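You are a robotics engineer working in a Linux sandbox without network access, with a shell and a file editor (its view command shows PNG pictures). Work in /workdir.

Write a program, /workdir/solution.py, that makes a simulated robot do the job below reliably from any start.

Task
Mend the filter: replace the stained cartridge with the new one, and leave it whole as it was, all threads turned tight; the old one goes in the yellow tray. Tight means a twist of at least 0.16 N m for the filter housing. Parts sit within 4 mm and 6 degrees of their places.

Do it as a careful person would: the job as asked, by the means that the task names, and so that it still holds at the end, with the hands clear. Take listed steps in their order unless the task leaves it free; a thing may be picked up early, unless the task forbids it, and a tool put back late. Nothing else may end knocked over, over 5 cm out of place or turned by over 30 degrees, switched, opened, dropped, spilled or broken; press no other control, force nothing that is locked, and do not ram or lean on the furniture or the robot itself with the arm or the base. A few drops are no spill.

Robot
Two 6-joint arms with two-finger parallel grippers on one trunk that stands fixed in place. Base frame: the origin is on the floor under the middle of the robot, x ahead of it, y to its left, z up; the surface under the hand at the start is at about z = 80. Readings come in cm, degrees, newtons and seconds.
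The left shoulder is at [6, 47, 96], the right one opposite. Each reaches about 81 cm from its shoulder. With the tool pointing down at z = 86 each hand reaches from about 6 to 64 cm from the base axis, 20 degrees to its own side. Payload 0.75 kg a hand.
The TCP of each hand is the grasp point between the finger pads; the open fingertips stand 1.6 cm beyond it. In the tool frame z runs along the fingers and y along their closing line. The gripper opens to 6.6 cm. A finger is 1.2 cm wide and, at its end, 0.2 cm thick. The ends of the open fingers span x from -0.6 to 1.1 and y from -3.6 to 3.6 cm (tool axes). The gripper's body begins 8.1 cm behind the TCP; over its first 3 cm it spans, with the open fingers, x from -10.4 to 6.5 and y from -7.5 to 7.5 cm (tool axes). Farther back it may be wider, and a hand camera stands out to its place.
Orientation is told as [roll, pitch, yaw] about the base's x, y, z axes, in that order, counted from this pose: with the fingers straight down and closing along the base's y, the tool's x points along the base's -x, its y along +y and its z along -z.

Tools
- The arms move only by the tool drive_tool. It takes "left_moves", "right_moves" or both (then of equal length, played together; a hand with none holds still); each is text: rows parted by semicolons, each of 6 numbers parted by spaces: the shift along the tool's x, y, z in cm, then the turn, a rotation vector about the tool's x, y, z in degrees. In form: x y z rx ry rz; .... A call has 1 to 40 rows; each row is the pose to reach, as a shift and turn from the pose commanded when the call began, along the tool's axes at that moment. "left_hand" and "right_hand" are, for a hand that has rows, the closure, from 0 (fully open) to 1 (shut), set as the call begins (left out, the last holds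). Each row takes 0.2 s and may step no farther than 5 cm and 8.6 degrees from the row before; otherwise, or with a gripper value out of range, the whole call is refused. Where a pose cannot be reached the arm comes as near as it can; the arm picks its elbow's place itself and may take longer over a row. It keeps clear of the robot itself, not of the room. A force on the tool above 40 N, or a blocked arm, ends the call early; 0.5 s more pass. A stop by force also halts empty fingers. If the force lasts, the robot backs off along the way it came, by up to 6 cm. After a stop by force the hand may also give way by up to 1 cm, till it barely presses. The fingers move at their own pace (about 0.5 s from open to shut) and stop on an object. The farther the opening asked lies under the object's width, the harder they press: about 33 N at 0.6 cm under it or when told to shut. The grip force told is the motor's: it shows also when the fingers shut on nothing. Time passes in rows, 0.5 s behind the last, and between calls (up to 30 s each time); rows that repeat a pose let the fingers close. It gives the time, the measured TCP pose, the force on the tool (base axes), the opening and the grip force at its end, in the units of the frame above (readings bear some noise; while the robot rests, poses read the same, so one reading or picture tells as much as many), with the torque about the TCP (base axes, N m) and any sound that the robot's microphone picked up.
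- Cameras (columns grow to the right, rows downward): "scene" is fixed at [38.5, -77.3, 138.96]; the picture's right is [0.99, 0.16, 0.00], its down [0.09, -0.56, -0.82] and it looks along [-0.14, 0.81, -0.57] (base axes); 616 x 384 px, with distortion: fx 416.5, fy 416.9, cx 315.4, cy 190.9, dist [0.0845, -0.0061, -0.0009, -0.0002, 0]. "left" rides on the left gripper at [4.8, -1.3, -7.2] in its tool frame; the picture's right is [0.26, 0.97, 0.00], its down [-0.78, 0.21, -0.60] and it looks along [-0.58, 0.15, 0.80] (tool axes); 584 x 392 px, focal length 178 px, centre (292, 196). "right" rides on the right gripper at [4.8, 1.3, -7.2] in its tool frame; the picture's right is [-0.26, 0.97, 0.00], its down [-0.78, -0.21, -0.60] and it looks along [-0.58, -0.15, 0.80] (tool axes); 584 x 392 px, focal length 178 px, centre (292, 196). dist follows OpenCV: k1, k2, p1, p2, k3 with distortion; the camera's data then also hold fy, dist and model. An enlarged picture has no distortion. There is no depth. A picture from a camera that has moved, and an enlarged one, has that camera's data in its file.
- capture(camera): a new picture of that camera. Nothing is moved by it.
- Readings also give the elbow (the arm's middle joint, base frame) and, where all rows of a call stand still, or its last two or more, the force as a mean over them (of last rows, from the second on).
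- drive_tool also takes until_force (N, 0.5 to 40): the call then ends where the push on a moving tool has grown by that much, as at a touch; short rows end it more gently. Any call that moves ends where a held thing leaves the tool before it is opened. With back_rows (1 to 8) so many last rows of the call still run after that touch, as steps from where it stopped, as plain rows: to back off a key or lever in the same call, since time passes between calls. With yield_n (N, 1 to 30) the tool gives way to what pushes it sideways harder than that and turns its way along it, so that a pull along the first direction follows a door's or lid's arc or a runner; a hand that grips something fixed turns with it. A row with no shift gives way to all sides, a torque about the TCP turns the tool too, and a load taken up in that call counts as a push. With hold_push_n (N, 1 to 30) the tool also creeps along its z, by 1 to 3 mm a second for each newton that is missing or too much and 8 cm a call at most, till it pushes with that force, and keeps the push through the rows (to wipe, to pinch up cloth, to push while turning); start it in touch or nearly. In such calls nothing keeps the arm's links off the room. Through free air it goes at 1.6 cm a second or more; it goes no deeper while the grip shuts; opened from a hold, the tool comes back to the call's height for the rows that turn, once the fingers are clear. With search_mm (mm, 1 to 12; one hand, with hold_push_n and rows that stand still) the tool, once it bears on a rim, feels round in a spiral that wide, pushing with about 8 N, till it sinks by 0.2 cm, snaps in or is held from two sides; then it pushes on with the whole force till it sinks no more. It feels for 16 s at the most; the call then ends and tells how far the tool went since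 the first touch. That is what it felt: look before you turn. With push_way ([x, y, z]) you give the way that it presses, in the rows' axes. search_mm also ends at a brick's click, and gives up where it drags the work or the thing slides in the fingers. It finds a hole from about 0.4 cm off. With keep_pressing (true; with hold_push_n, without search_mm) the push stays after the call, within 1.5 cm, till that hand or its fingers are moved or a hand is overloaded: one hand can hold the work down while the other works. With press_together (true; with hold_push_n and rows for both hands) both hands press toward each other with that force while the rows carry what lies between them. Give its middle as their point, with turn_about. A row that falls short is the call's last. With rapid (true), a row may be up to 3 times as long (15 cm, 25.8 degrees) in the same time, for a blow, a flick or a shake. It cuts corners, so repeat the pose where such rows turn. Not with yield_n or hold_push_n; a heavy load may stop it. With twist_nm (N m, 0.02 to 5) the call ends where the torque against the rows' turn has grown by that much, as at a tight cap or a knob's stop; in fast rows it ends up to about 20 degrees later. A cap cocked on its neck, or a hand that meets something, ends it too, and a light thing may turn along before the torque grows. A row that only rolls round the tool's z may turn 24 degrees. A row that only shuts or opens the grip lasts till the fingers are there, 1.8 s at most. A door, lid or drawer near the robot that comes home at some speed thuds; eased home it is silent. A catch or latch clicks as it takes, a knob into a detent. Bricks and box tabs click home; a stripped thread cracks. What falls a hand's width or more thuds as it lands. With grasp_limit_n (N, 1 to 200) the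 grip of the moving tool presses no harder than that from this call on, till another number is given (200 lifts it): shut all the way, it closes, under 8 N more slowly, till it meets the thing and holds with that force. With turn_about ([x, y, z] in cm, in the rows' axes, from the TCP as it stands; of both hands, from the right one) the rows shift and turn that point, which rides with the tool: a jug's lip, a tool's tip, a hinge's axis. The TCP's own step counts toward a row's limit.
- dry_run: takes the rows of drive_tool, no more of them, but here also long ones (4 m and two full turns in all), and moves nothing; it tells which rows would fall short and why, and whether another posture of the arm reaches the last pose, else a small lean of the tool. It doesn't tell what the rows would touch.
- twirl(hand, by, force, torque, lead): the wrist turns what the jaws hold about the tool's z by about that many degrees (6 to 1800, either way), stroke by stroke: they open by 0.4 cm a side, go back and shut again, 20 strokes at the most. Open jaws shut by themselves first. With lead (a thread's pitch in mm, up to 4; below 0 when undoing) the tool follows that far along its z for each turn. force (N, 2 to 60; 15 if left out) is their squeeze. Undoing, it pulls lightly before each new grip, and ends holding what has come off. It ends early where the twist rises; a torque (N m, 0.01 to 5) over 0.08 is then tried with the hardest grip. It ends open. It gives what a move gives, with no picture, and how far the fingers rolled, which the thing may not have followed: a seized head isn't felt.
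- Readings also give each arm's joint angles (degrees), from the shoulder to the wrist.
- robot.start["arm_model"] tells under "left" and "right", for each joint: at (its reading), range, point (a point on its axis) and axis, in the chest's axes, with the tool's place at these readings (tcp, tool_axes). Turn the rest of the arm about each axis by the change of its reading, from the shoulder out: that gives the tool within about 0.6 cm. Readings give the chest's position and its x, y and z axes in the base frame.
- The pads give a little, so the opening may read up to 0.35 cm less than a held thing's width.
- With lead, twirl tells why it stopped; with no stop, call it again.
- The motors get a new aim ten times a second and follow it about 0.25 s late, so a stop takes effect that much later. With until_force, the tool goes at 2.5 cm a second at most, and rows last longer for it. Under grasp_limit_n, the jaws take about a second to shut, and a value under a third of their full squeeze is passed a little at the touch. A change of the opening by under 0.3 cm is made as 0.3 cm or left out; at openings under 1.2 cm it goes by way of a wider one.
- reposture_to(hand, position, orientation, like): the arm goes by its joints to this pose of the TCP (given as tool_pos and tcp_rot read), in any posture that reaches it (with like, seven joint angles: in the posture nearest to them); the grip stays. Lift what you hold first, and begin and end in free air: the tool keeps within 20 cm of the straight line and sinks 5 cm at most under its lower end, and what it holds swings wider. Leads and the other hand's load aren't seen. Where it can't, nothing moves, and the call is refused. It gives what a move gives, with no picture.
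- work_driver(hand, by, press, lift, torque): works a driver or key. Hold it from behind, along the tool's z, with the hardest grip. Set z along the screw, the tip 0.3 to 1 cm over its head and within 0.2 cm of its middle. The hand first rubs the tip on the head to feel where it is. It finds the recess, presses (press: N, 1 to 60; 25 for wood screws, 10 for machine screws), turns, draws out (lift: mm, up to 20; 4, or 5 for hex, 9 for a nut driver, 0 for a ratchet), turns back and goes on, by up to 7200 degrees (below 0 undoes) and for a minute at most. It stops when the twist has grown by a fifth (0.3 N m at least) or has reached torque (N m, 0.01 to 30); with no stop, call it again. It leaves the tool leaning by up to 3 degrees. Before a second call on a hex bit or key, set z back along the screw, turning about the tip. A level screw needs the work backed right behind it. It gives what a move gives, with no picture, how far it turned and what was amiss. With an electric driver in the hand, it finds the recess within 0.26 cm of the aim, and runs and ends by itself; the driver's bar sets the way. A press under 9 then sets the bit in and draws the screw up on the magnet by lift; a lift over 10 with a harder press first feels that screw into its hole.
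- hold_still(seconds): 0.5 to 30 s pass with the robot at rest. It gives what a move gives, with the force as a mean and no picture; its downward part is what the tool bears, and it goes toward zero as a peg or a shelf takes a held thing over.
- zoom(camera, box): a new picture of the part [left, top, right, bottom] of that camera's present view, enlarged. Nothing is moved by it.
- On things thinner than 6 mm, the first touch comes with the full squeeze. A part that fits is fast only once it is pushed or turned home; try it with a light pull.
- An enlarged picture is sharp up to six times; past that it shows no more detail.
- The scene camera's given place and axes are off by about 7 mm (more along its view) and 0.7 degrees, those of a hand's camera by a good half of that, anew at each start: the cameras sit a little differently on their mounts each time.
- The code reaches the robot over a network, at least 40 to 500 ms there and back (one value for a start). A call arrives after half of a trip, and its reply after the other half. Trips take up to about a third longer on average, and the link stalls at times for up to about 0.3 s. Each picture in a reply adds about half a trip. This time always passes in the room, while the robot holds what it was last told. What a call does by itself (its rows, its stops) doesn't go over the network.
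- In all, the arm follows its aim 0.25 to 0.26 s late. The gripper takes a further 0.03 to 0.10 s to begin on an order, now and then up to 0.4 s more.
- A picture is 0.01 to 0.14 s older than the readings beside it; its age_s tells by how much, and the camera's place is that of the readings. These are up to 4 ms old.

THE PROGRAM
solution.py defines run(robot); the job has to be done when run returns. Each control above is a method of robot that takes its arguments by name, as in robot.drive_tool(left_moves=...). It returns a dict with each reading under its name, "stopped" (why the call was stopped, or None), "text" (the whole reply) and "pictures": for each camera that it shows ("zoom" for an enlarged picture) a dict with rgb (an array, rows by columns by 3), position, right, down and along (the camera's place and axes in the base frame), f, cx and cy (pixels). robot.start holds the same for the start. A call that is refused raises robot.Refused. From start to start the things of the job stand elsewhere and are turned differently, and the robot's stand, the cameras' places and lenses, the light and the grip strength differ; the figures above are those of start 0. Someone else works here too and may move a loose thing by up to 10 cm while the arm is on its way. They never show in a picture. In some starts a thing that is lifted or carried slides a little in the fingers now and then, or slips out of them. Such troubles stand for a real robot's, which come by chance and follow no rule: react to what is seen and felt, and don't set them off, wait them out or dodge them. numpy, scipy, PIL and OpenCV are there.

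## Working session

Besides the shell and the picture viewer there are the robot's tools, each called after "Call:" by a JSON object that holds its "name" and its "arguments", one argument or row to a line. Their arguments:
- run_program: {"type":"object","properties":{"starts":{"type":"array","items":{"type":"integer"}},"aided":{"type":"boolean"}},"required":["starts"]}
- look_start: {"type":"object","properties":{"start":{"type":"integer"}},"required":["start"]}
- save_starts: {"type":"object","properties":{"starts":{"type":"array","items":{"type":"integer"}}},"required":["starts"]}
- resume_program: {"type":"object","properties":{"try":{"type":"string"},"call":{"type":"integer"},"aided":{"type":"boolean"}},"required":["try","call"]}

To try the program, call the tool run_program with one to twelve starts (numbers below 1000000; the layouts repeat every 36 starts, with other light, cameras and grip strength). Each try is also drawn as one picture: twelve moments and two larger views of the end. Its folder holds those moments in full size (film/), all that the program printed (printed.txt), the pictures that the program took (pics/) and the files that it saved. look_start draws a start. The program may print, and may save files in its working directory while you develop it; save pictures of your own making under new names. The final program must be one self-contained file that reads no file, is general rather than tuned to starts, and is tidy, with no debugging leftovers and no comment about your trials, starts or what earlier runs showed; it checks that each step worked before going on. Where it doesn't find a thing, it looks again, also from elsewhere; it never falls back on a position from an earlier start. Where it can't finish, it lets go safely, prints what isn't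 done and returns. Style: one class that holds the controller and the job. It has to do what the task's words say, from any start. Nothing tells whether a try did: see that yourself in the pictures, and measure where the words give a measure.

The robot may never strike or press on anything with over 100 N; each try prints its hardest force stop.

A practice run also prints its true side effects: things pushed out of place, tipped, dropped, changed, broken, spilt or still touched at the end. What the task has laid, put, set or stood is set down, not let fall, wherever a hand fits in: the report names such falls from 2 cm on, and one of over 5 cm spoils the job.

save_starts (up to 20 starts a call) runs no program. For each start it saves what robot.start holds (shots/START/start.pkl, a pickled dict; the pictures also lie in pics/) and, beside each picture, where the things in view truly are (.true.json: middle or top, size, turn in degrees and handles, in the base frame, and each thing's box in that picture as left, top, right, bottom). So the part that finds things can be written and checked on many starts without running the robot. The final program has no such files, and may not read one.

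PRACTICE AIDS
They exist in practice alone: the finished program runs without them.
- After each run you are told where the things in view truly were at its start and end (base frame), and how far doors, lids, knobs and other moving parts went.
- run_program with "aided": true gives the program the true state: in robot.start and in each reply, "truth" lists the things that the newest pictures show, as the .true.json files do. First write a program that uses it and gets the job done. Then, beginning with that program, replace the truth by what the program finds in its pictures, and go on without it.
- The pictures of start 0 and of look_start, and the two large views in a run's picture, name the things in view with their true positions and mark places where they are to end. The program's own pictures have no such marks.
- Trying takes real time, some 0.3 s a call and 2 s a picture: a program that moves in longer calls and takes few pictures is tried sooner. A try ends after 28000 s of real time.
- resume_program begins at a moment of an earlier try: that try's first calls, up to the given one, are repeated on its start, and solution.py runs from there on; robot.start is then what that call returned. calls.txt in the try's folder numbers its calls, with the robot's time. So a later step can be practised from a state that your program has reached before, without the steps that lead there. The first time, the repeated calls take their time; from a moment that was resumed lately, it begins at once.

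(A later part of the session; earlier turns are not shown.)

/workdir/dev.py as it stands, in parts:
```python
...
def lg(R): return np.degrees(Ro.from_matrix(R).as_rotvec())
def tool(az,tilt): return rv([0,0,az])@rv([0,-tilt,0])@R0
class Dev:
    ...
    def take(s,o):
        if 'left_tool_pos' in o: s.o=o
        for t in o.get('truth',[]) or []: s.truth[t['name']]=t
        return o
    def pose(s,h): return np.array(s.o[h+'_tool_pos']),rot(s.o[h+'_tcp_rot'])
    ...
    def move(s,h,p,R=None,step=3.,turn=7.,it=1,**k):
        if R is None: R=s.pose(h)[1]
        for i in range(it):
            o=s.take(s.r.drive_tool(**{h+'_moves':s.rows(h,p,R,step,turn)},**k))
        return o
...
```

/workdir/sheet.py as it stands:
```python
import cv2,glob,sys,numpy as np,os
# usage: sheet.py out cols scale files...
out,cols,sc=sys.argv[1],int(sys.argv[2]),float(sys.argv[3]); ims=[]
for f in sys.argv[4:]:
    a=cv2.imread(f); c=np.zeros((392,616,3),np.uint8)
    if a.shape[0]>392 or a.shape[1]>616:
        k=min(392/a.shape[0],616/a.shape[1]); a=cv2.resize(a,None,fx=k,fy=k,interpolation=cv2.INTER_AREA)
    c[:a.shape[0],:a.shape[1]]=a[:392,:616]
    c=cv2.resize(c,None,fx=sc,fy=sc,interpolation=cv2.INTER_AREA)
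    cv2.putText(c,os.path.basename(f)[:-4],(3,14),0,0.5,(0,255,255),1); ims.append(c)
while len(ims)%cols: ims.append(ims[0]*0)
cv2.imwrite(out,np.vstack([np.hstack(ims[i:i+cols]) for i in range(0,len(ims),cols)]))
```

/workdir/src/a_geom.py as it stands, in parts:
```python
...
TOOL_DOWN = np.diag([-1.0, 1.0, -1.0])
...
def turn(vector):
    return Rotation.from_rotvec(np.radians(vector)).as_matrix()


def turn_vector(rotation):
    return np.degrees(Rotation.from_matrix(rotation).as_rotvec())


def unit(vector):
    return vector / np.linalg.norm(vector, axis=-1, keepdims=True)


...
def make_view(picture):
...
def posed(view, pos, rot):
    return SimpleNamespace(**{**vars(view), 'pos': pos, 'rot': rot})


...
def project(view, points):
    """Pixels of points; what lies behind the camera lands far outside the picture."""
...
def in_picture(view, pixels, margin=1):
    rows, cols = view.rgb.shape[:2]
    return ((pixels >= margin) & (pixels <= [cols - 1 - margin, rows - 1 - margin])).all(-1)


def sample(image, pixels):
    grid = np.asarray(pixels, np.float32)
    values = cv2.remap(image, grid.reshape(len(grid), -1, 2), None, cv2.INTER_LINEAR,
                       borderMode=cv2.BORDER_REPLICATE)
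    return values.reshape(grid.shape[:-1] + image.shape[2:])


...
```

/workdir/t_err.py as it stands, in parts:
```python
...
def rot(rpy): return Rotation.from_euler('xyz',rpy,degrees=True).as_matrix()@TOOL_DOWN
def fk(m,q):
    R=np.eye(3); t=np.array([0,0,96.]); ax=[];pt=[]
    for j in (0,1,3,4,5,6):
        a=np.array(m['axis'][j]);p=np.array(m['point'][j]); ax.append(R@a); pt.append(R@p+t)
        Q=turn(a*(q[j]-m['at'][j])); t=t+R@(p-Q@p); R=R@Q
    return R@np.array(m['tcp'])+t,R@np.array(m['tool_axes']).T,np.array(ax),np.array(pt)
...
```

```bash
cd /workdir; cat > solution.py <<'E'
import sys; sys.path.insert(0,'/workdir')
from dev import *
def run(robot):
    d=Dev(robot); log=[]; h='right'
    print(robot.dry_run(right_moves='0 0 0 0 0 0; 40 0 0 0 0 0;-40 0 0 0 0 0')['text'][:900])
    d.move('left',[30,38,108],tool(0,0))
    cmd=list(d.pose(h))
    def go(p,R,step=3.):
        dd=cmd[1].T@(np.array(p)-cmd[0]); w=lg(cmd[1].T@R)
        n=max(1,int(np.ceil(max(np.linalg.norm(dd)/step,np.linalg.norm(w)/7))))
        d.take(robot.drive_tool(right_moves='; '.join(' '.join('%.4f'%x for x in np.r_[dd,w]*(i+1)/n) for i in range(n))))
        cmd[:]=np.array(p,float),R
        log.append((cmd[0],cmd[1],{k:v for k,v in d.o.items() if k not in('pictures','truth')}))
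    R=tool(45,30); P=np.array([42,-12,104.])
    go(P,R)
    for dv in ([0,0,-.3],)*6+([0,0,.3],)*6+([.3,.3,0],)*5+([-.3,-.3,0],)*5+([.3,-.3,0],)*4+([-.3,.3,0],)*4+([0,0,4],[0,0,-4],[-8,-8,0],[8,8,0]):
        P=P+dv; go(P,R)
    for a,t in ((0,30),(90,30),(45,30),(45,10),(0,10),(90,10),(45,45),(45,30)): go(P,tool(a,t))
    d.take(robot.hold_still(seconds=3)); log.append((cmd[0],cmd[1],{k:v for k,v in d.o.items() if k not in('pictures','truth')}))
    pickle.dump((robot.start['arm_model'],log),open('log.pkl','wb'))
E
```

```text
(no output)
```

Call:
{"name": "run_program", "arguments": {
  "starts": [13]
}}

```text
start 13: the program ran to its end; ended at 61 s after 46 calls; force stops 0; side effects: none; picture: runs/011_start13/film.png
truly, at the start (base frame, cm): cartridge middle [36.9, 15.3, 84.6], turned -19.0 degrees; filter housing middle [41.5, -5.0, 90.0], turned -90.0 degrees; stained cartridge middle [41.5, -5.0, 88.8], turned -90.0 degrees; scrap top [40.0, -27.5, 80.4], turned -88.0 degrees; yellow tray middle [40.0, -27.5, 81.1], turned -88.0 degrees; water filter base middle [41.5, -8.8, 87.0], turned -90.0 degrees; mug middle [59.0, -36.0, 84.7], turned -120.0 degrees; rice cooker heat dial middle [64.3, -18.8, 85.2], turned to 210.0 degrees (shut 210.0, open 0.0); dial middle [60.0, 4.0, 84.8], turned to 0.0 degrees (shut 0.0, open 355.0); small sauce bowl middle [59.5, -7.0, 82.5], turned -120.0 degrees; kitchen timer middle [60.0, 4.0, 81.7], turned -100.0 degrees; ginger root middle [58.5, 12.0, 81.1], turned -10.0 degrees; striped tea towel middle [41.1, -54.7, 80.1], its own corners [[29.8, -41.2, 80.1], [29.4, -67.0, 80.1], [51.6, -67.7, 80.3], [52.1, -41.9, 80.1]], 100% lying open; small rice bowl middle [48.2, 34.0, 82.8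], turned -100.0 degrees; pepper mill's head middle [70.0, 0.0, 94.7], turned to 0.0 degrees (shut 0.0, open 360.0); rice cooker lid middle [77.3, -20.1, 101.5], turned -96.0 degrees
truly, at the end (base frame, cm): cartridge middle [36.9, 15.3, 84.6], turned -19.0 degrees; filter housing middle [41.5, -5.0, 90.0], turned -90.0 degrees; stained cartridge middle [41.5, -5.0, 88.8], turned -90.0 degrees; scrap top [40.0, -27.5, 80.4], turned -88.0 degrees; water filter base middle [41.5, -8.8, 87.0], turned -90.0 degrees; yellow tray middle [40.0, -27.5, 81.1], turned -88.0 degrees; small sauce bowl middle [59.5, -7.0, 82.5], turned -120.0 degrees; rice cooker heat dial middle [64.3, -18.8, 85.2], turned to 210.0 degrees (shut 210.0, open 0.0); dial middle [60.0, 4.0, 84.8], turned to 0.0 degrees (shut 0.0, open 355.0); small rice bowl middle [48.2, 34.0, 82.8], turned -100.0 degrees; pepper mill's head middle [70.0, 0.0, 94.7], turned to 0.0 degrees (shut 0.0, open 360.0); kitchen timer middle [60.0, 4.0, 81.7], turned -100.0 degrees; mug middle [59.0, -36.0, 84.7], turned -120.0 degrees; pepper mill middle [70.0, 0.0, 86.1], turned -90.0 degrees; rice cooker lid middle [77.3, -20.1, 101.5], turned -96.0 degrees; ginger root middle [58.5, 12.0, 81.1], turned -10.0 degrees
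truly, parts that move: rice cooker heat dial turns from 210 (shut) to 0 (open) degrees: 210 at the start, 210 to 210 on the way, 210 at the end; dial turns from 0 (shut) to 355 (open) degrees: 0 at the start, 0 to 0 on the way, 0 at the end; pepper mill's head turns from 0 (shut) to 360 (open) degrees: 0 at the start, 0 to 0 on the way, 0 at the end; induction plate heat dial turns from 210 (shut) to 0 (open) degrees: 210 at the start, 210 to 210 on the way, 210 at the end
right hand would fall short: row 3 (row 3: the arm is stretched; short by 21.0 cm and 0.0 degrees; no clear posture reaches the last pose from here)
```

```bash
cd /workdir; cat > t_fr.py <<'E'
import sys,pickle,glob
src=open('t_err.py').read().split('for run in')[0]; exec(src)
M,log=pickle.load(open(glob.glob('runs/011*/log.pkl')[0],'rb')); m=M['right']; J6=[0,1,3,4,5,6]
def ik(p,R,q):
    q=np.array(q,float)
    for _ in range(12):
        p1,R1,ax,pt=fk(m,q); J=np.r_[np.cross(ax,p1-pt).T*np.pi/180,ax.T]
        q[J6]+=np.linalg.solve(J,np.r_[p-p1,turn_vector(R@R1.T)])
    return q[J6]
last=None
for p,R,o in log:
    q0=o['right_joint angles']; q=ik(np.array(o['right_tool_pos']),rot(o['right_tcp_rot']),q0); qc=ik(p,R,q0)
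    print('moved',(q-last if last is not None else q).round(1),'lag',qc-q,'F',o['right_force']); last=q
E
python3 t_fr.py | tr -s ' '
```

```text
moved [43.7 8.4 88.6 0.5 53.8 -1. ] lag [ 0.25 0.35 -0.64 0.17 -0.4 -0.32] F [-3.1, -1.8, -1.9]
moved [-0. 0. -0. -0. -0.9 -0.1] lag [ 0.25 0.38 -0.14 0.22 -0.04 -0.26] F [-0.7, -0.8, 1.3]
moved [ 0. -0. 0.4 -0. -0.6 0. ] lag [ 0.23 0.48 -0.03 0.23 0.05 -0.29] F [1.1, 0.4, 1.8]
moved [ 0. 0. 0.5 -0.1 -0.7 -0. ] lag [ 0.23 0.54 -0.11 0.29 0.17 -0.25] F [1.5, 0.9, 2.0]
moved [ 0. 0.1 0.3 -0. -0.4 0. ] lag [ 0.2 0.54 0.03 0.31 0.03 -0.28] F [0.7, 0.7, 1.5]
moved [ 0. 0.1 0.4 0. -0.5 -0. ] lag [ 0.2 0.52 0.07 0.31 0.01 -0.28] F [1.2, -0.3, 1.8]
moved [-0. 0.3 0.3 0. -0.5 -0. ] lag [ 0.22 0.33 0.26 0.3 -0.08 -0.27] F [0.9, -0.3, 2.0]
moved [-0. 0. 0. 0. 0.3 -0. ] lag [ 0.24 0.21 -0.22 0.29 0.21 -0.24] F [-0.8, -0.9, -1.0]
moved [ 0. -0. -0. -0. 0.5 0.1] lag [ 0.19 0.12 -0.64 0.33 0.23 -0.3 ] F [-1.9, -2.0, -1.3]
moved [ 0. -0. -0.2 -0. 0.4 0. ] lag [ 0.17 0.04 -0.89 0.34 0.36 -0.32] F [-2.3, -2.0, -1.2]
moved [ 0. -0. -0.3 -0. 0.5 0. ] lag [ 0.15 -0.02 -1.03 0.36 0.36 -0.34] F [-1.2, -2.0, -0.9]
moved [-0. 0. -0.5 0.1 0.5 -0.1] lag [ 0.15 -0.15 -1.02 0.29 0.37 -0.21] F [-1.0, -1.2, -1.7]
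moved [-0. -0.1 -0.3 0. 0.3 -0. ] lag [ 0.17 -0.15 -1.23 0.28 0.58 -0.19] F [-1.6, -1.9, -2.0]
moved [ 0. 0.1 -1.2 0. 0.5 0. ] lag [ 0.16 0.6 -1.15 0.27 0.36 -0.19] F [-2.2, -4.2, -1.1]
moved [ 0. 0.9 -1.1 -0.2 0.2 0.1] lag [ 0.13 0.51 -1.14 0.42 0.43 -0.3 ] F [-2.3, -2.6, -1.5]
moved [ 0. 0.9 -1.2 -0. 0.3 0. ] lag [ 0.14 0.45 -1.09 0.41 0.45 -0.29] F [-2.0, -2.7, -1.9]
moved [-0. 0.9 -1.4 0. 0.5 -0. ] lag [ 0.17 0.35 -0.87 0.39 0.32 -0.25] F [-1.6, -3.4, -1.1]
moved [ 0. 0.8 -1.3 0. 0.5 -0.1] lag [ 0.16 0.4 -0.78 0.33 0.19 -0.14] F [-3.1, -3.7, -1.3]
moved [ 0. 0. -0. 0. -0.1 -0. ] lag [ 0.15 -0.46 0.43 0.34 -0.07 -0.16] F [1.8, 1.8, 1.8]
moved [ 0. -0.3 1.4 -0. -0.5 0. ] lag [ 0.11 -0.99 0.17 0.37 0.12 -0.2 ] F [4.4, 3.5, 0.7]
moved [-0. -0.8 1.1 0. -0.2 -0. ] lag [ 0.12 -1. 0.24 0.37 -0.04 -0.19] F [2.6, 2.7, 1.6]
moved [ 0. -0.8 1.1 -0. -0.3 0. ] lag [ 0.1 -0.97 0.27 0.39 0. -0.23] F [4.1, 3.6, 1.2]
moved [-0. -0.8 1.2 0. -0.4 -0. ] lag [ 0.09 -0.94 0.16 0.39 0.09 -0.24] F [3.6, 3.2, 1.0]
moved [-0.1 -0.1 0.1 0.3 -0.1 -0.5] lag [-0.39 -0.86 -0. 0.44 0.18 -0.51] F [2.0, 3.5, 1.6]
moved [-0.6 0. -0. 0.3 0. -0.7] lag [-0.43 -0.85 -0.01 0.48 0.18 -0.56] F [2.6, 1.7, 0.8]
moved [-0.7 -0. 0. 0.4 0. -0.8] lag [-0.31 -0.81 -0.07 0.47 0.2 -0.53] F [2.3, 1.8, -0.6]
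moved [-0.6 -0. 0. 0.4 0. -0.8] lag [-0.35 -0.75 -0.13 0.44 0.21 -0.46] F [0.7, 2.4, 0.2]
moved [ 0. -0. 0. -0.2 -0. 0.2] lag [ 0.24 -0.77 -0.11 0.26 0.19 0.07] F [1.8, 1.8, 0.0]
moved [ 0.5 -0. -0. -0.4 0. 0.7] lag [ 0.34 -0.79 -0.06 0.25 0.16 0.07] F [3.2, 2.4, 0.7]
moved [ 0.8 -0. 0. -0.4 -0. 0.8] lag [ 0.18 -0.79 -0.06 0.28 0.16 -0. ] F [2.6, 2.1, 1.4]
moved [ 0.6 0. -0.1 -0.3 0. 0.7] lag [ 0.21 -0.83 0.03 0.26 0.1 0.04] F [3.5, 2.2, 0.6]
moved [ 0. -0.6 -6. -0.1 7.2 0.2] lag [ 0.21 -0.64 -1.12 0.3 0.47 -0.04] F [-0.6, 0.1, -3.2]
moved [ 0.2 -0.1 5.8 -0. -6.9 0.1] lag [ 0.01 -0.17 0.22 0.37 -0.15 -0.21] F [2.5, -0.1, 1.6]
moved [ 0. -20.7 24.5 -0.1 -3.7 0.1] lag [-0.39 -0.51 0.32 0.72 0.01 -0.88] F [3.7, 1.9, 1.0]
moved [ 0. 20.1 -23.2 0. 3.1 -0.1] lag [-0.02 0.5 -1.13 0.39 0.43 -0.25] F [-3.8, -2.1, -1.9]
moved [ 9.2 6.9 -9.8 -25.6 15.8 59.6] lag [ 0.19 0.28 -0.66 -0.03 0.29 0.37] F [-3.3, -2.8, -0.9]
moved [ -18.3 0.1 -0. 51. 0.6 -119.3] lag [-0.11 0.68 -1.28 0.22 0.67 0.08] F [-3.3, -1.6, -1.7]
moved [ 8.8 -5.5 8.5 -24.7 -16. 58.7] lag [ 0.29 -0.87 0.18 -0.28 -0.02 0.77] F [3.3, 2.9, 0.8]
moved [ 0.1 11.9 -22.7 -0.9 29.9 1.1] lag [ 0.33 0.66 -1.18 0.19 0.73 0.01] F [-3.0, -4.0, -2.6]
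moved [ 3.1 2.9 -4.7 -7.4 5.4 47.7] lag [ 0.14 0.28 -0.48 0.2 -0.01 0.01] F [-3.5, -3.2, -2.3]
moved [ -5.4 0.5 -0.8 14.5 0.7 -94.7] lag [-0.34 -0.07 0.09 0.44 -0.42 -0.54] F [-4.4, -2.8, -1.4]
moved [ 2.1 -22. 42.8 -5.2 -58.8 45.2] lag [ 0.21 -0.76 0.32 -0.26 -0.36 0.59] F [2.8, 2.9, 0.7]
moved [ 0.1 5.3 -13.4 -1.4 22.4 1.6] lag [ 0.26 0.45 -0.94 0.15 0.39 -0.12] F [-3.5, -2.2, -1.3]
moved [ 0. 0.1 -0.3 -0. 0.3 0. ] lag [ 0.23 0.33 -0.63 0.17 0.1 -0.15] F [-1.4, -2.4, -1.0]
```

```bash
cd /workdir; cat > src/b_shape.py <<'E'


# ---------------------------------------------------------------- finding the parts

def lathe(*profile):
    """Surface points of a round piece, from (radius, height) pairs."""
    angles = np.radians(np.arange(0, 360, 5))
    return np.array([[r * np.cos(a), r * np.sin(a), z] for r, z in profile for a in angles])


def tint(view, colour):
    """How much each pixel has of a colour: about 1 on the part and about 0 around it."""
    cache = view.__dict__.setdefault('tints', {})
    if colour not in cache:
        r, g, b = np.moveaxis(view.rgb.astype(np.float32), -1, 0)
        if colour == 'blue':
            value = (b - r) / (b + r + 20) / 0.45
        elif colour == 'brown':
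            value = (r - b) / (r + b + 20) / 0.4
        elif colour == 'yellow':
            value = (np.minimum(r, g * 1.15) - b) / (g + b + 20) / 0.45 * (g > 0.68 * r)
        else:
            value = np.log(np.minimum(np.minimum(r, g), b) + 25) / 0.7
        cache[colour] = value
    return cache[colour]


def outline(pieces, pose, view, hidden=()):
    """Points on a part's outline (in its own frame) and their outward directions in the picture."""
    hulls, rims = [], []
    for piece in pieces:
        pixels = project(view, pose[0] + piece @ pose[1].T).astype(np.float32)
        order = cv2.convexHull(pixels, returnPoints=False)[:, 0]
        hulls.append(pixels[order])
        rims.append(piece[np.r_[order, order[0]]])
    hulls += [cv2.convexHull(project(view, corners).astype(np.float32)) for corners in hidden]
    points, normals = [], []
    for k, rim in enumerate(rims):
        flat = project(view, pose[0] + rim @ pose[1].T)
        way = np.r_[0, np.cumsum(np.linalg.norm(np.diff(rim, axis=0), axis=1))]
        at = np.arange(0.1, way[-1], 0.25)
        spots = np.stack([np.interp(at, way, column) for column in rim.T], -1)
        along = unit(np.diff(flat, axis=0) + 1e-9)[np.searchsorted(way, at) - 1]
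        pixels = project(view, pose[0] + spots @ pose[1].T)
        keep = in_picture(view, pixels, 4)
        for other in hulls[:k] + hulls[k + 1:]:
            keep &= [cv2.pointPolygonTest(other, tuple(p), True) < -2 for p in pixels]
        points.append(spots[keep])
        normals.append(along[keep, ::-1] * [1, -1])
    return np.concatenate(points), np.concatenate(normals)


def find_edges(view, colour, world, normals, reach):
    """For each outline point, the pixel near it where the colour ends, and whether there is one."""
    pixels = project(view, world)
    per_cm = view.f[0] / np.linalg.norm(world - view.pos, axis=1).mean()
    step = max(0.5, per_cm * 0.015)
    half = int(reach * per_cm / step) + 7
    offsets = np.arange(-half, half + 1) * step
    lines = pixels[:, None] + normals[:, None] * offsets[:, None]
    sideways = (normals[:, ::-1] * [1, -1])[:, None] * per_cm
    profile = np.mean([sample(tint(view, colour), lines + sideways * s) for s in (-0.1, -0.05, 0, 0.05, 0.1)], 0)
    taps = np.arange(-7, 8) * np.exp(-np.arange(-7, 8) ** 2 / 12.5)
    fall = cv2.filter2D(profile, -1, -taps[None] / taps[8:].sum(), borderType=cv2.BORDER_REPLICATE)
    best = np.argmax((np.minimum(fall, 0.5 + 0.2 * fall) * (1 - 0.5 * (offsets / offsets[-1]) ** 2))[:, 1:-1], 1) + 1
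    lo, mid, hi = (fall[np.arange(len(best)), best + k] for k in (-1, 0, 1))
    shift = offsets[best] + step * np.clip(0.5 * (lo - hi) / (lo + hi - 2 * mid - 1e-9), -1, 1)
    return pixels + normals * shift[:, None], mid > 0.2, per_cm


def fit_part(part, pose, views, freedom, reach=0.8):
    """Lay a part's outline on the views. Gives its pose and, per view, the share of the outline found.

    freedom says how far the pose may plausibly be off: three shifts and three turns in base axes."""
    freedom = np.array(freedom, float)
    step = np.zeros(6)

    def moved(by):
        return pose[0] + by[:3] * freedom[:3], turn(by[3:] * freedom[3:]) @ pose[1]

    for span in (reach, reach * 0.7, reach * 0.4, 0.2, 0.12):
        here, edges = moved(step), []
        for view in views:
            points, normals = outline(part.pieces, here, view, getattr(view, 'hidden', ()))
            if len(points) < 15:
                edges.append(None)
                continue
            pixels, found, per_cm = find_edges(view, part.colour, here[0] + points @ here[1].T, normals, span)
            edges.append((view, points[found], normals[found], pixels[found], per_cm, len(points)))

        def gaps(by):
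            at, axes = moved(by)
            return [np.zeros(0) if e is None else
                    ((project(e[0], at + e[1] @ axes.T) - e[3]) * e[2]).sum(1) / (0.03 * e[4] + 0.25) for e in edges]

        def misfit(by):
            error = np.concatenate(gaps(by)) / max(1.0, span / 0.15)
            return np.r_[np.sign(error) * np.sqrt(np.log1p(error * error)), by * 2]

        step = least_squares(misfit, step, diff_step=None, max_nfev=12).x
    shares = [0.0 if e is None else float((np.abs(gap) < 2).sum() / e[5]) for e, gap in zip(edges, gaps(step))]
    return moved(step), shares
E
cat > t_dim.py <<'E'
import sys,pickle
exec(open('src/a_geom.py').read()); exec(open('src/b_shape.py').read())
np.set_printoptions(precision=3,suppress=True,linewidth=200)
def load(run):
    L=pickle.load(open(f'runs/{run}/log.pkl','rb')); views,chart,out=pickle.load(open(f'runs/{run}/reg.pkl','rb'))
    V={}
    for i,l in enumerate(L):
        if l['cam'] in('zleft','zright') and i-1 in out: V[i]=posed(make_view(l['pic']),out[i-1].pos,out[i-1].rot)
        elif l['cam']=='zscene': V[i]=posed(make_view(l['pic']),views[0].pos,views[0].rot)
        elif i in out: V[i]=out[i]
    return L,V
def draw(v,part,pose,k=1):
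    im=cv2.resize(v.rgb[:,:,::-1],None,fx=k,fy=k,interpolation=cv2.INTER_CUBIC)
    pts,n=outline(part.pieces,pose,v,getattr(v,'hidden',()))
    for p in project(v,pose[0]+pts@pose[1].T): cv2.circle(im,tuple(np.round((p+.5)*k-.5).astype(int)),1,(0,0,255),-1)
    return im
def housing(a): return SimpleNamespace(colour='blue',pieces=[lathe((a[0],0),(a[0],a[1])),lathe((a[2],a[3]),(a[2],a[4]),(2.2,11.8)),lathe((a[5],11.8),(a[5],a[6]),(a[5]-.15,14))])
def cart(a): return SimpleNamespace(colour='white',pieces=[lathe((a[0],0),(a[0],a[1])),lathe((a[2],1.2),*[(a[2]*np.cos(t),9.2-a[3]+a[3]*np.sin(t)) for t in np.radians(np.arange(0,91,10))])])
def fitdims(mk,a,pose,views,z0,s_free=True,s0=1):
    x=np.r_[pose[:2],s0,a]; n=len(a)
    for span in (.6,.4,.3,.2,.15,.15):
        def body(x): 
            P=mk(x[3:]); return P
        P=body(x); at=np.array([x[0],x[1],80+(z0-80)*x[2]]); E=[]
        for v in views:
            pcs=[p*x[2] for p in P.pieces]
            pts,nr=outline(pcs,(at,np.eye(3)),v)
            if len(pts)<15: continue
            px,f,pc=find_edges(v,P.colour,at+pts,nr,span); E.append((v,nr[f],px[f],pc,pts[f]))
        allp=np.concatenate(P.pieces)*x[2]
        # signed distance of edge pixels to the silhouette of the nearest piece
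        own=[[np.argmin([np.abs(np.linalg.norm(p[:,:2],axis=1)*x[2]-np.linalg.norm(q[:2])).min()+10*max(0,p[:,2].min()*x[2]-q[2]-1e-6,q[2]-p[:,2].max()*x[2]-1e-6) for p in P.pieces]) for q in e[4]] for e in E]
        def res(x):
            P=body(x); at=np.array([x[0],x[1],80+(z0-80)*x[2]]); r=[]
            for (v,nr,px,pc,_),o in zip(E,own):
                sup=np.stack([(project(v,at+p*x[2])@nr.T).max(0) for p in P.pieces])
                r.append((sup[o,np.arange(len(o))]-(px*nr).sum(1))/(0.03*pc+.25))
            return np.r_[np.concatenate(r),(x[3:]-a)/.3,(x[2]-s0)/(.05 if s_free else 1e-5)]
        x=least_squares(res,x,loss='cauchy',f_scale=max(1,span/.15),max_nfev=10).x
    return x
if __name__=='__main__':
  ims=[]
  for run in ('010_start10','010_start3','010_start7'):
    L,V=load(run); T=L[0]['truth']; use=[V[i] for i in (5,6,7,8,9,15,16,18,20,21,22,28,29,31) if i in V]
    H=np.array(T['filter housing']['centre']); a=np.array([3.05,1.6,3,10.9,11.4,2.15,13.8])
    pose,sh=fit_part(housing(a),(np.r_[H[:2],83],np.eye(3)),use,[1,1,.3,.01,.01,.01],1.2)
    x=fitdims(housing,a,pose[0],use,83); print(run,'H',x[:2]-H[:2],'scale',x[2].round(4),x[3:],np.round(sh,1))
    P=housing(x[3:]); P.pieces=[p*x[2] for p in P.pieces]; ims.append(draw(V[16],P,(np.r_[x[:2],80+3*x[2]],np.eye(3))))
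    C=np.array(T['cartridge']['centre']); a=np.array([2.2,1.2,2.0,1.8]); s=x[2]
    pose,sh=fit_part(cart(a),(np.r_[C[:2]+x[:2]-H[:2],80],np.eye(3)),use,[1,1,.01,.01,.01,.01],1.0)
    x=fitdims(cart,a,pose[0],use,80,False,s); print(run,'C',x[:2]-C[:2],x[3:],np.round(sh,1))
    P=cart(x[3:]); P.pieces=[p*s for p in P.pieces]; ims.append(draw(V[6],P,(np.r_[x[:2],80],np.eye(3))))
  for k,im in enumerate(ims): cv2.imwrite(f'pics/u{k}.png',im)
E
time python3 t_dim.py; python3 sheet.py pics/s.png 2 1 pics/u[0-3].png
```

```text
010_start10 H [-0.345 -0.423] scale 0.9886 [ 3.065  2.066  2.962 11.006 11.655  2.137 13.677] [0.5 0.5 0.6 0.6 0.5 0.7 0.6 0.6 0.5 0.3 0.3 0.6 0.6 0.6]
010_start10 C [-0.406 -0.503] [2.181 1.2   2.062 1.098] [0.  0.3 0.6 0.5 0.7 0.6 0.6 0.5 0.  0.  0.  0.  0.  0.8]
010_start3 H [0.197 0.133] scale 1.0039 [ 3.075  1.96   2.961 10.946 11.598  2.103 13.689] [0.5 0.7 0.6 0.8 0.7 0.7 0.5 0.6 0.7 0.6 0.5 0.5 0.5 0.7]
010_start3 C [0.053 0.164] [2.179 1.2   2.064 1.211] [0.  0.1 0.5 0.5 0.5 0.6 0.2 0.4 0.  0.  0.  0.  0.  0.6]
010_start7 H [ 0.251 -0.123] scale 0.9857 [ 3.06   1.886  2.95  10.941 11.582  2.062 13.772] [0.8 0.8 0.4 0.5 0.3 0.6 0.4 0.4 0.5 0.5 0.4 0.5 0.4 0.5]
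010_start7 C [ 0.066 -0.447] [2.172 1.2   2.064 1.149] [0.  0.5 0.6 0.6 0.6 0.6 0.6 0.6 0.  0.  0.  0.  0.  0.6]
real	0m8.615s
user	0m12.372s
sys	0m0.264s
```

View /workdir/pics/s.png

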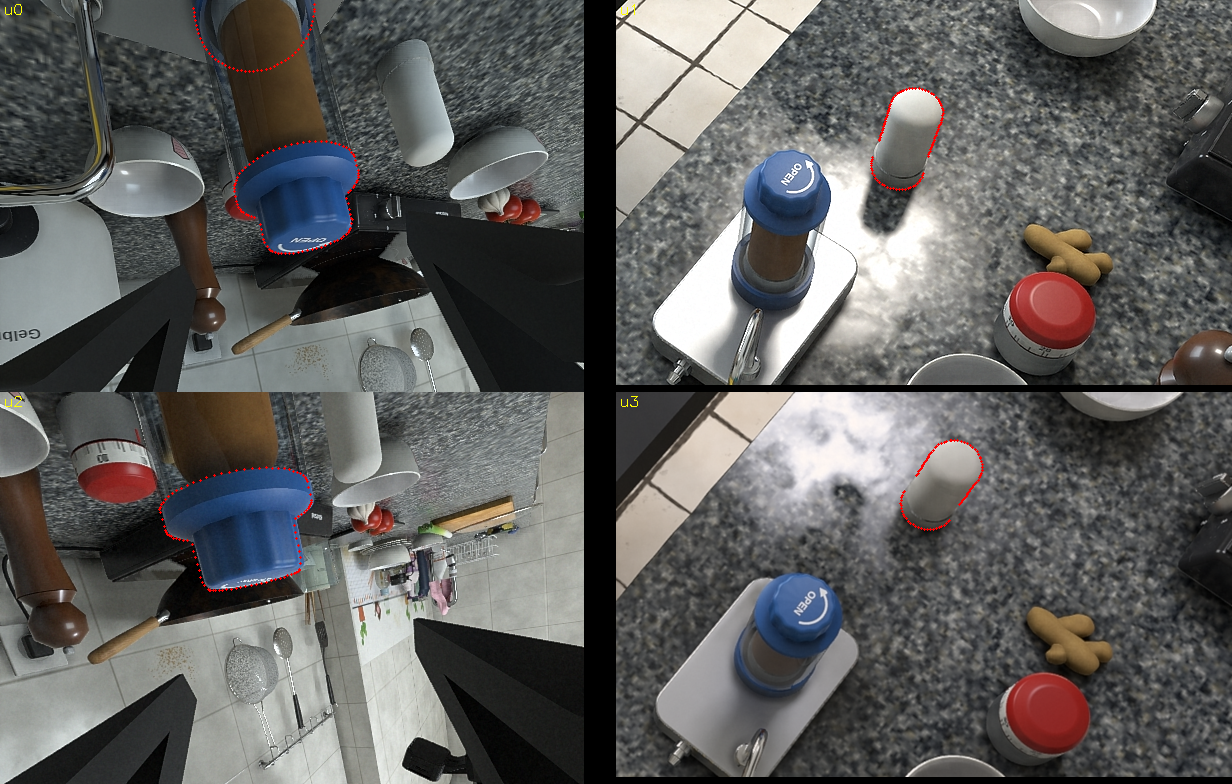

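```bash
cd /workdir
cat > t_sp.py <<'E'
exec(open('t_dim.py').read().split("if __name__")[0])
L,V=load('010_start10'); H=np.array([46.5-.345,-5-.423,80]); s=.9886
ims=[]
def mark(im,v,P,c):
    for p in project(v,np.array(P,float)): cv2.circle(im,tuple(np.round(p).astype(int)),2,c,-1)
spout=[(3.0,-7.5,z) for z in np.arange(3,13.6,1)]+[(3.0,y,13.7) for y in np.arange(-8,-13,-1)]+[(3,-12.7,z) for z in (13,12,11.5)]
plate=[(x,y,3) for x in(-5.2,5.2) for y in np.arange(-9.5,5.6,1)]+[(x,y,3) for y in(-9.5,5.5) for x in np.arange(-5,5.1,1)]
for i in (5,15,18,8):
    v=V[i]; im=v.rgb[:,:,::-1].copy(); mark(im,v,H+np.array(spout)*s,(0,0,255)); mark(im,v,H+np.array(plate)*s,(0,255,0))
    if i!=5:
        g=make_view(L[i]['pic']); o=L[i]['o']; p=np.array(o['right_tool_pos']); R=Rotation.from_euler('xyz',o['right_tcp_rot'],degrees=True).as_matrix()@TOOL_DOWN
        for sg in(-1,1):
            F=np.array([(x,sg*(3.3+t),1.6) for x in(-.6,1.1) for t in(0,.3)]+[(x,sg*(3.3+t),-5) for x in(-2,2.3) for t in(0,4)])
            cv2.polylines(im,[cv2.convexHull(project(g,p+F@R.T).astype(np.int32))],True,(255,255,0))
    cv2.imwrite(f'pics/u{len(ims)}.png',im); ims.append(im)
E
python3 t_sp.py; python3 sheet.py pics/s.png 2 1 pics/u[0-3].png
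```

```text
(no output)
```

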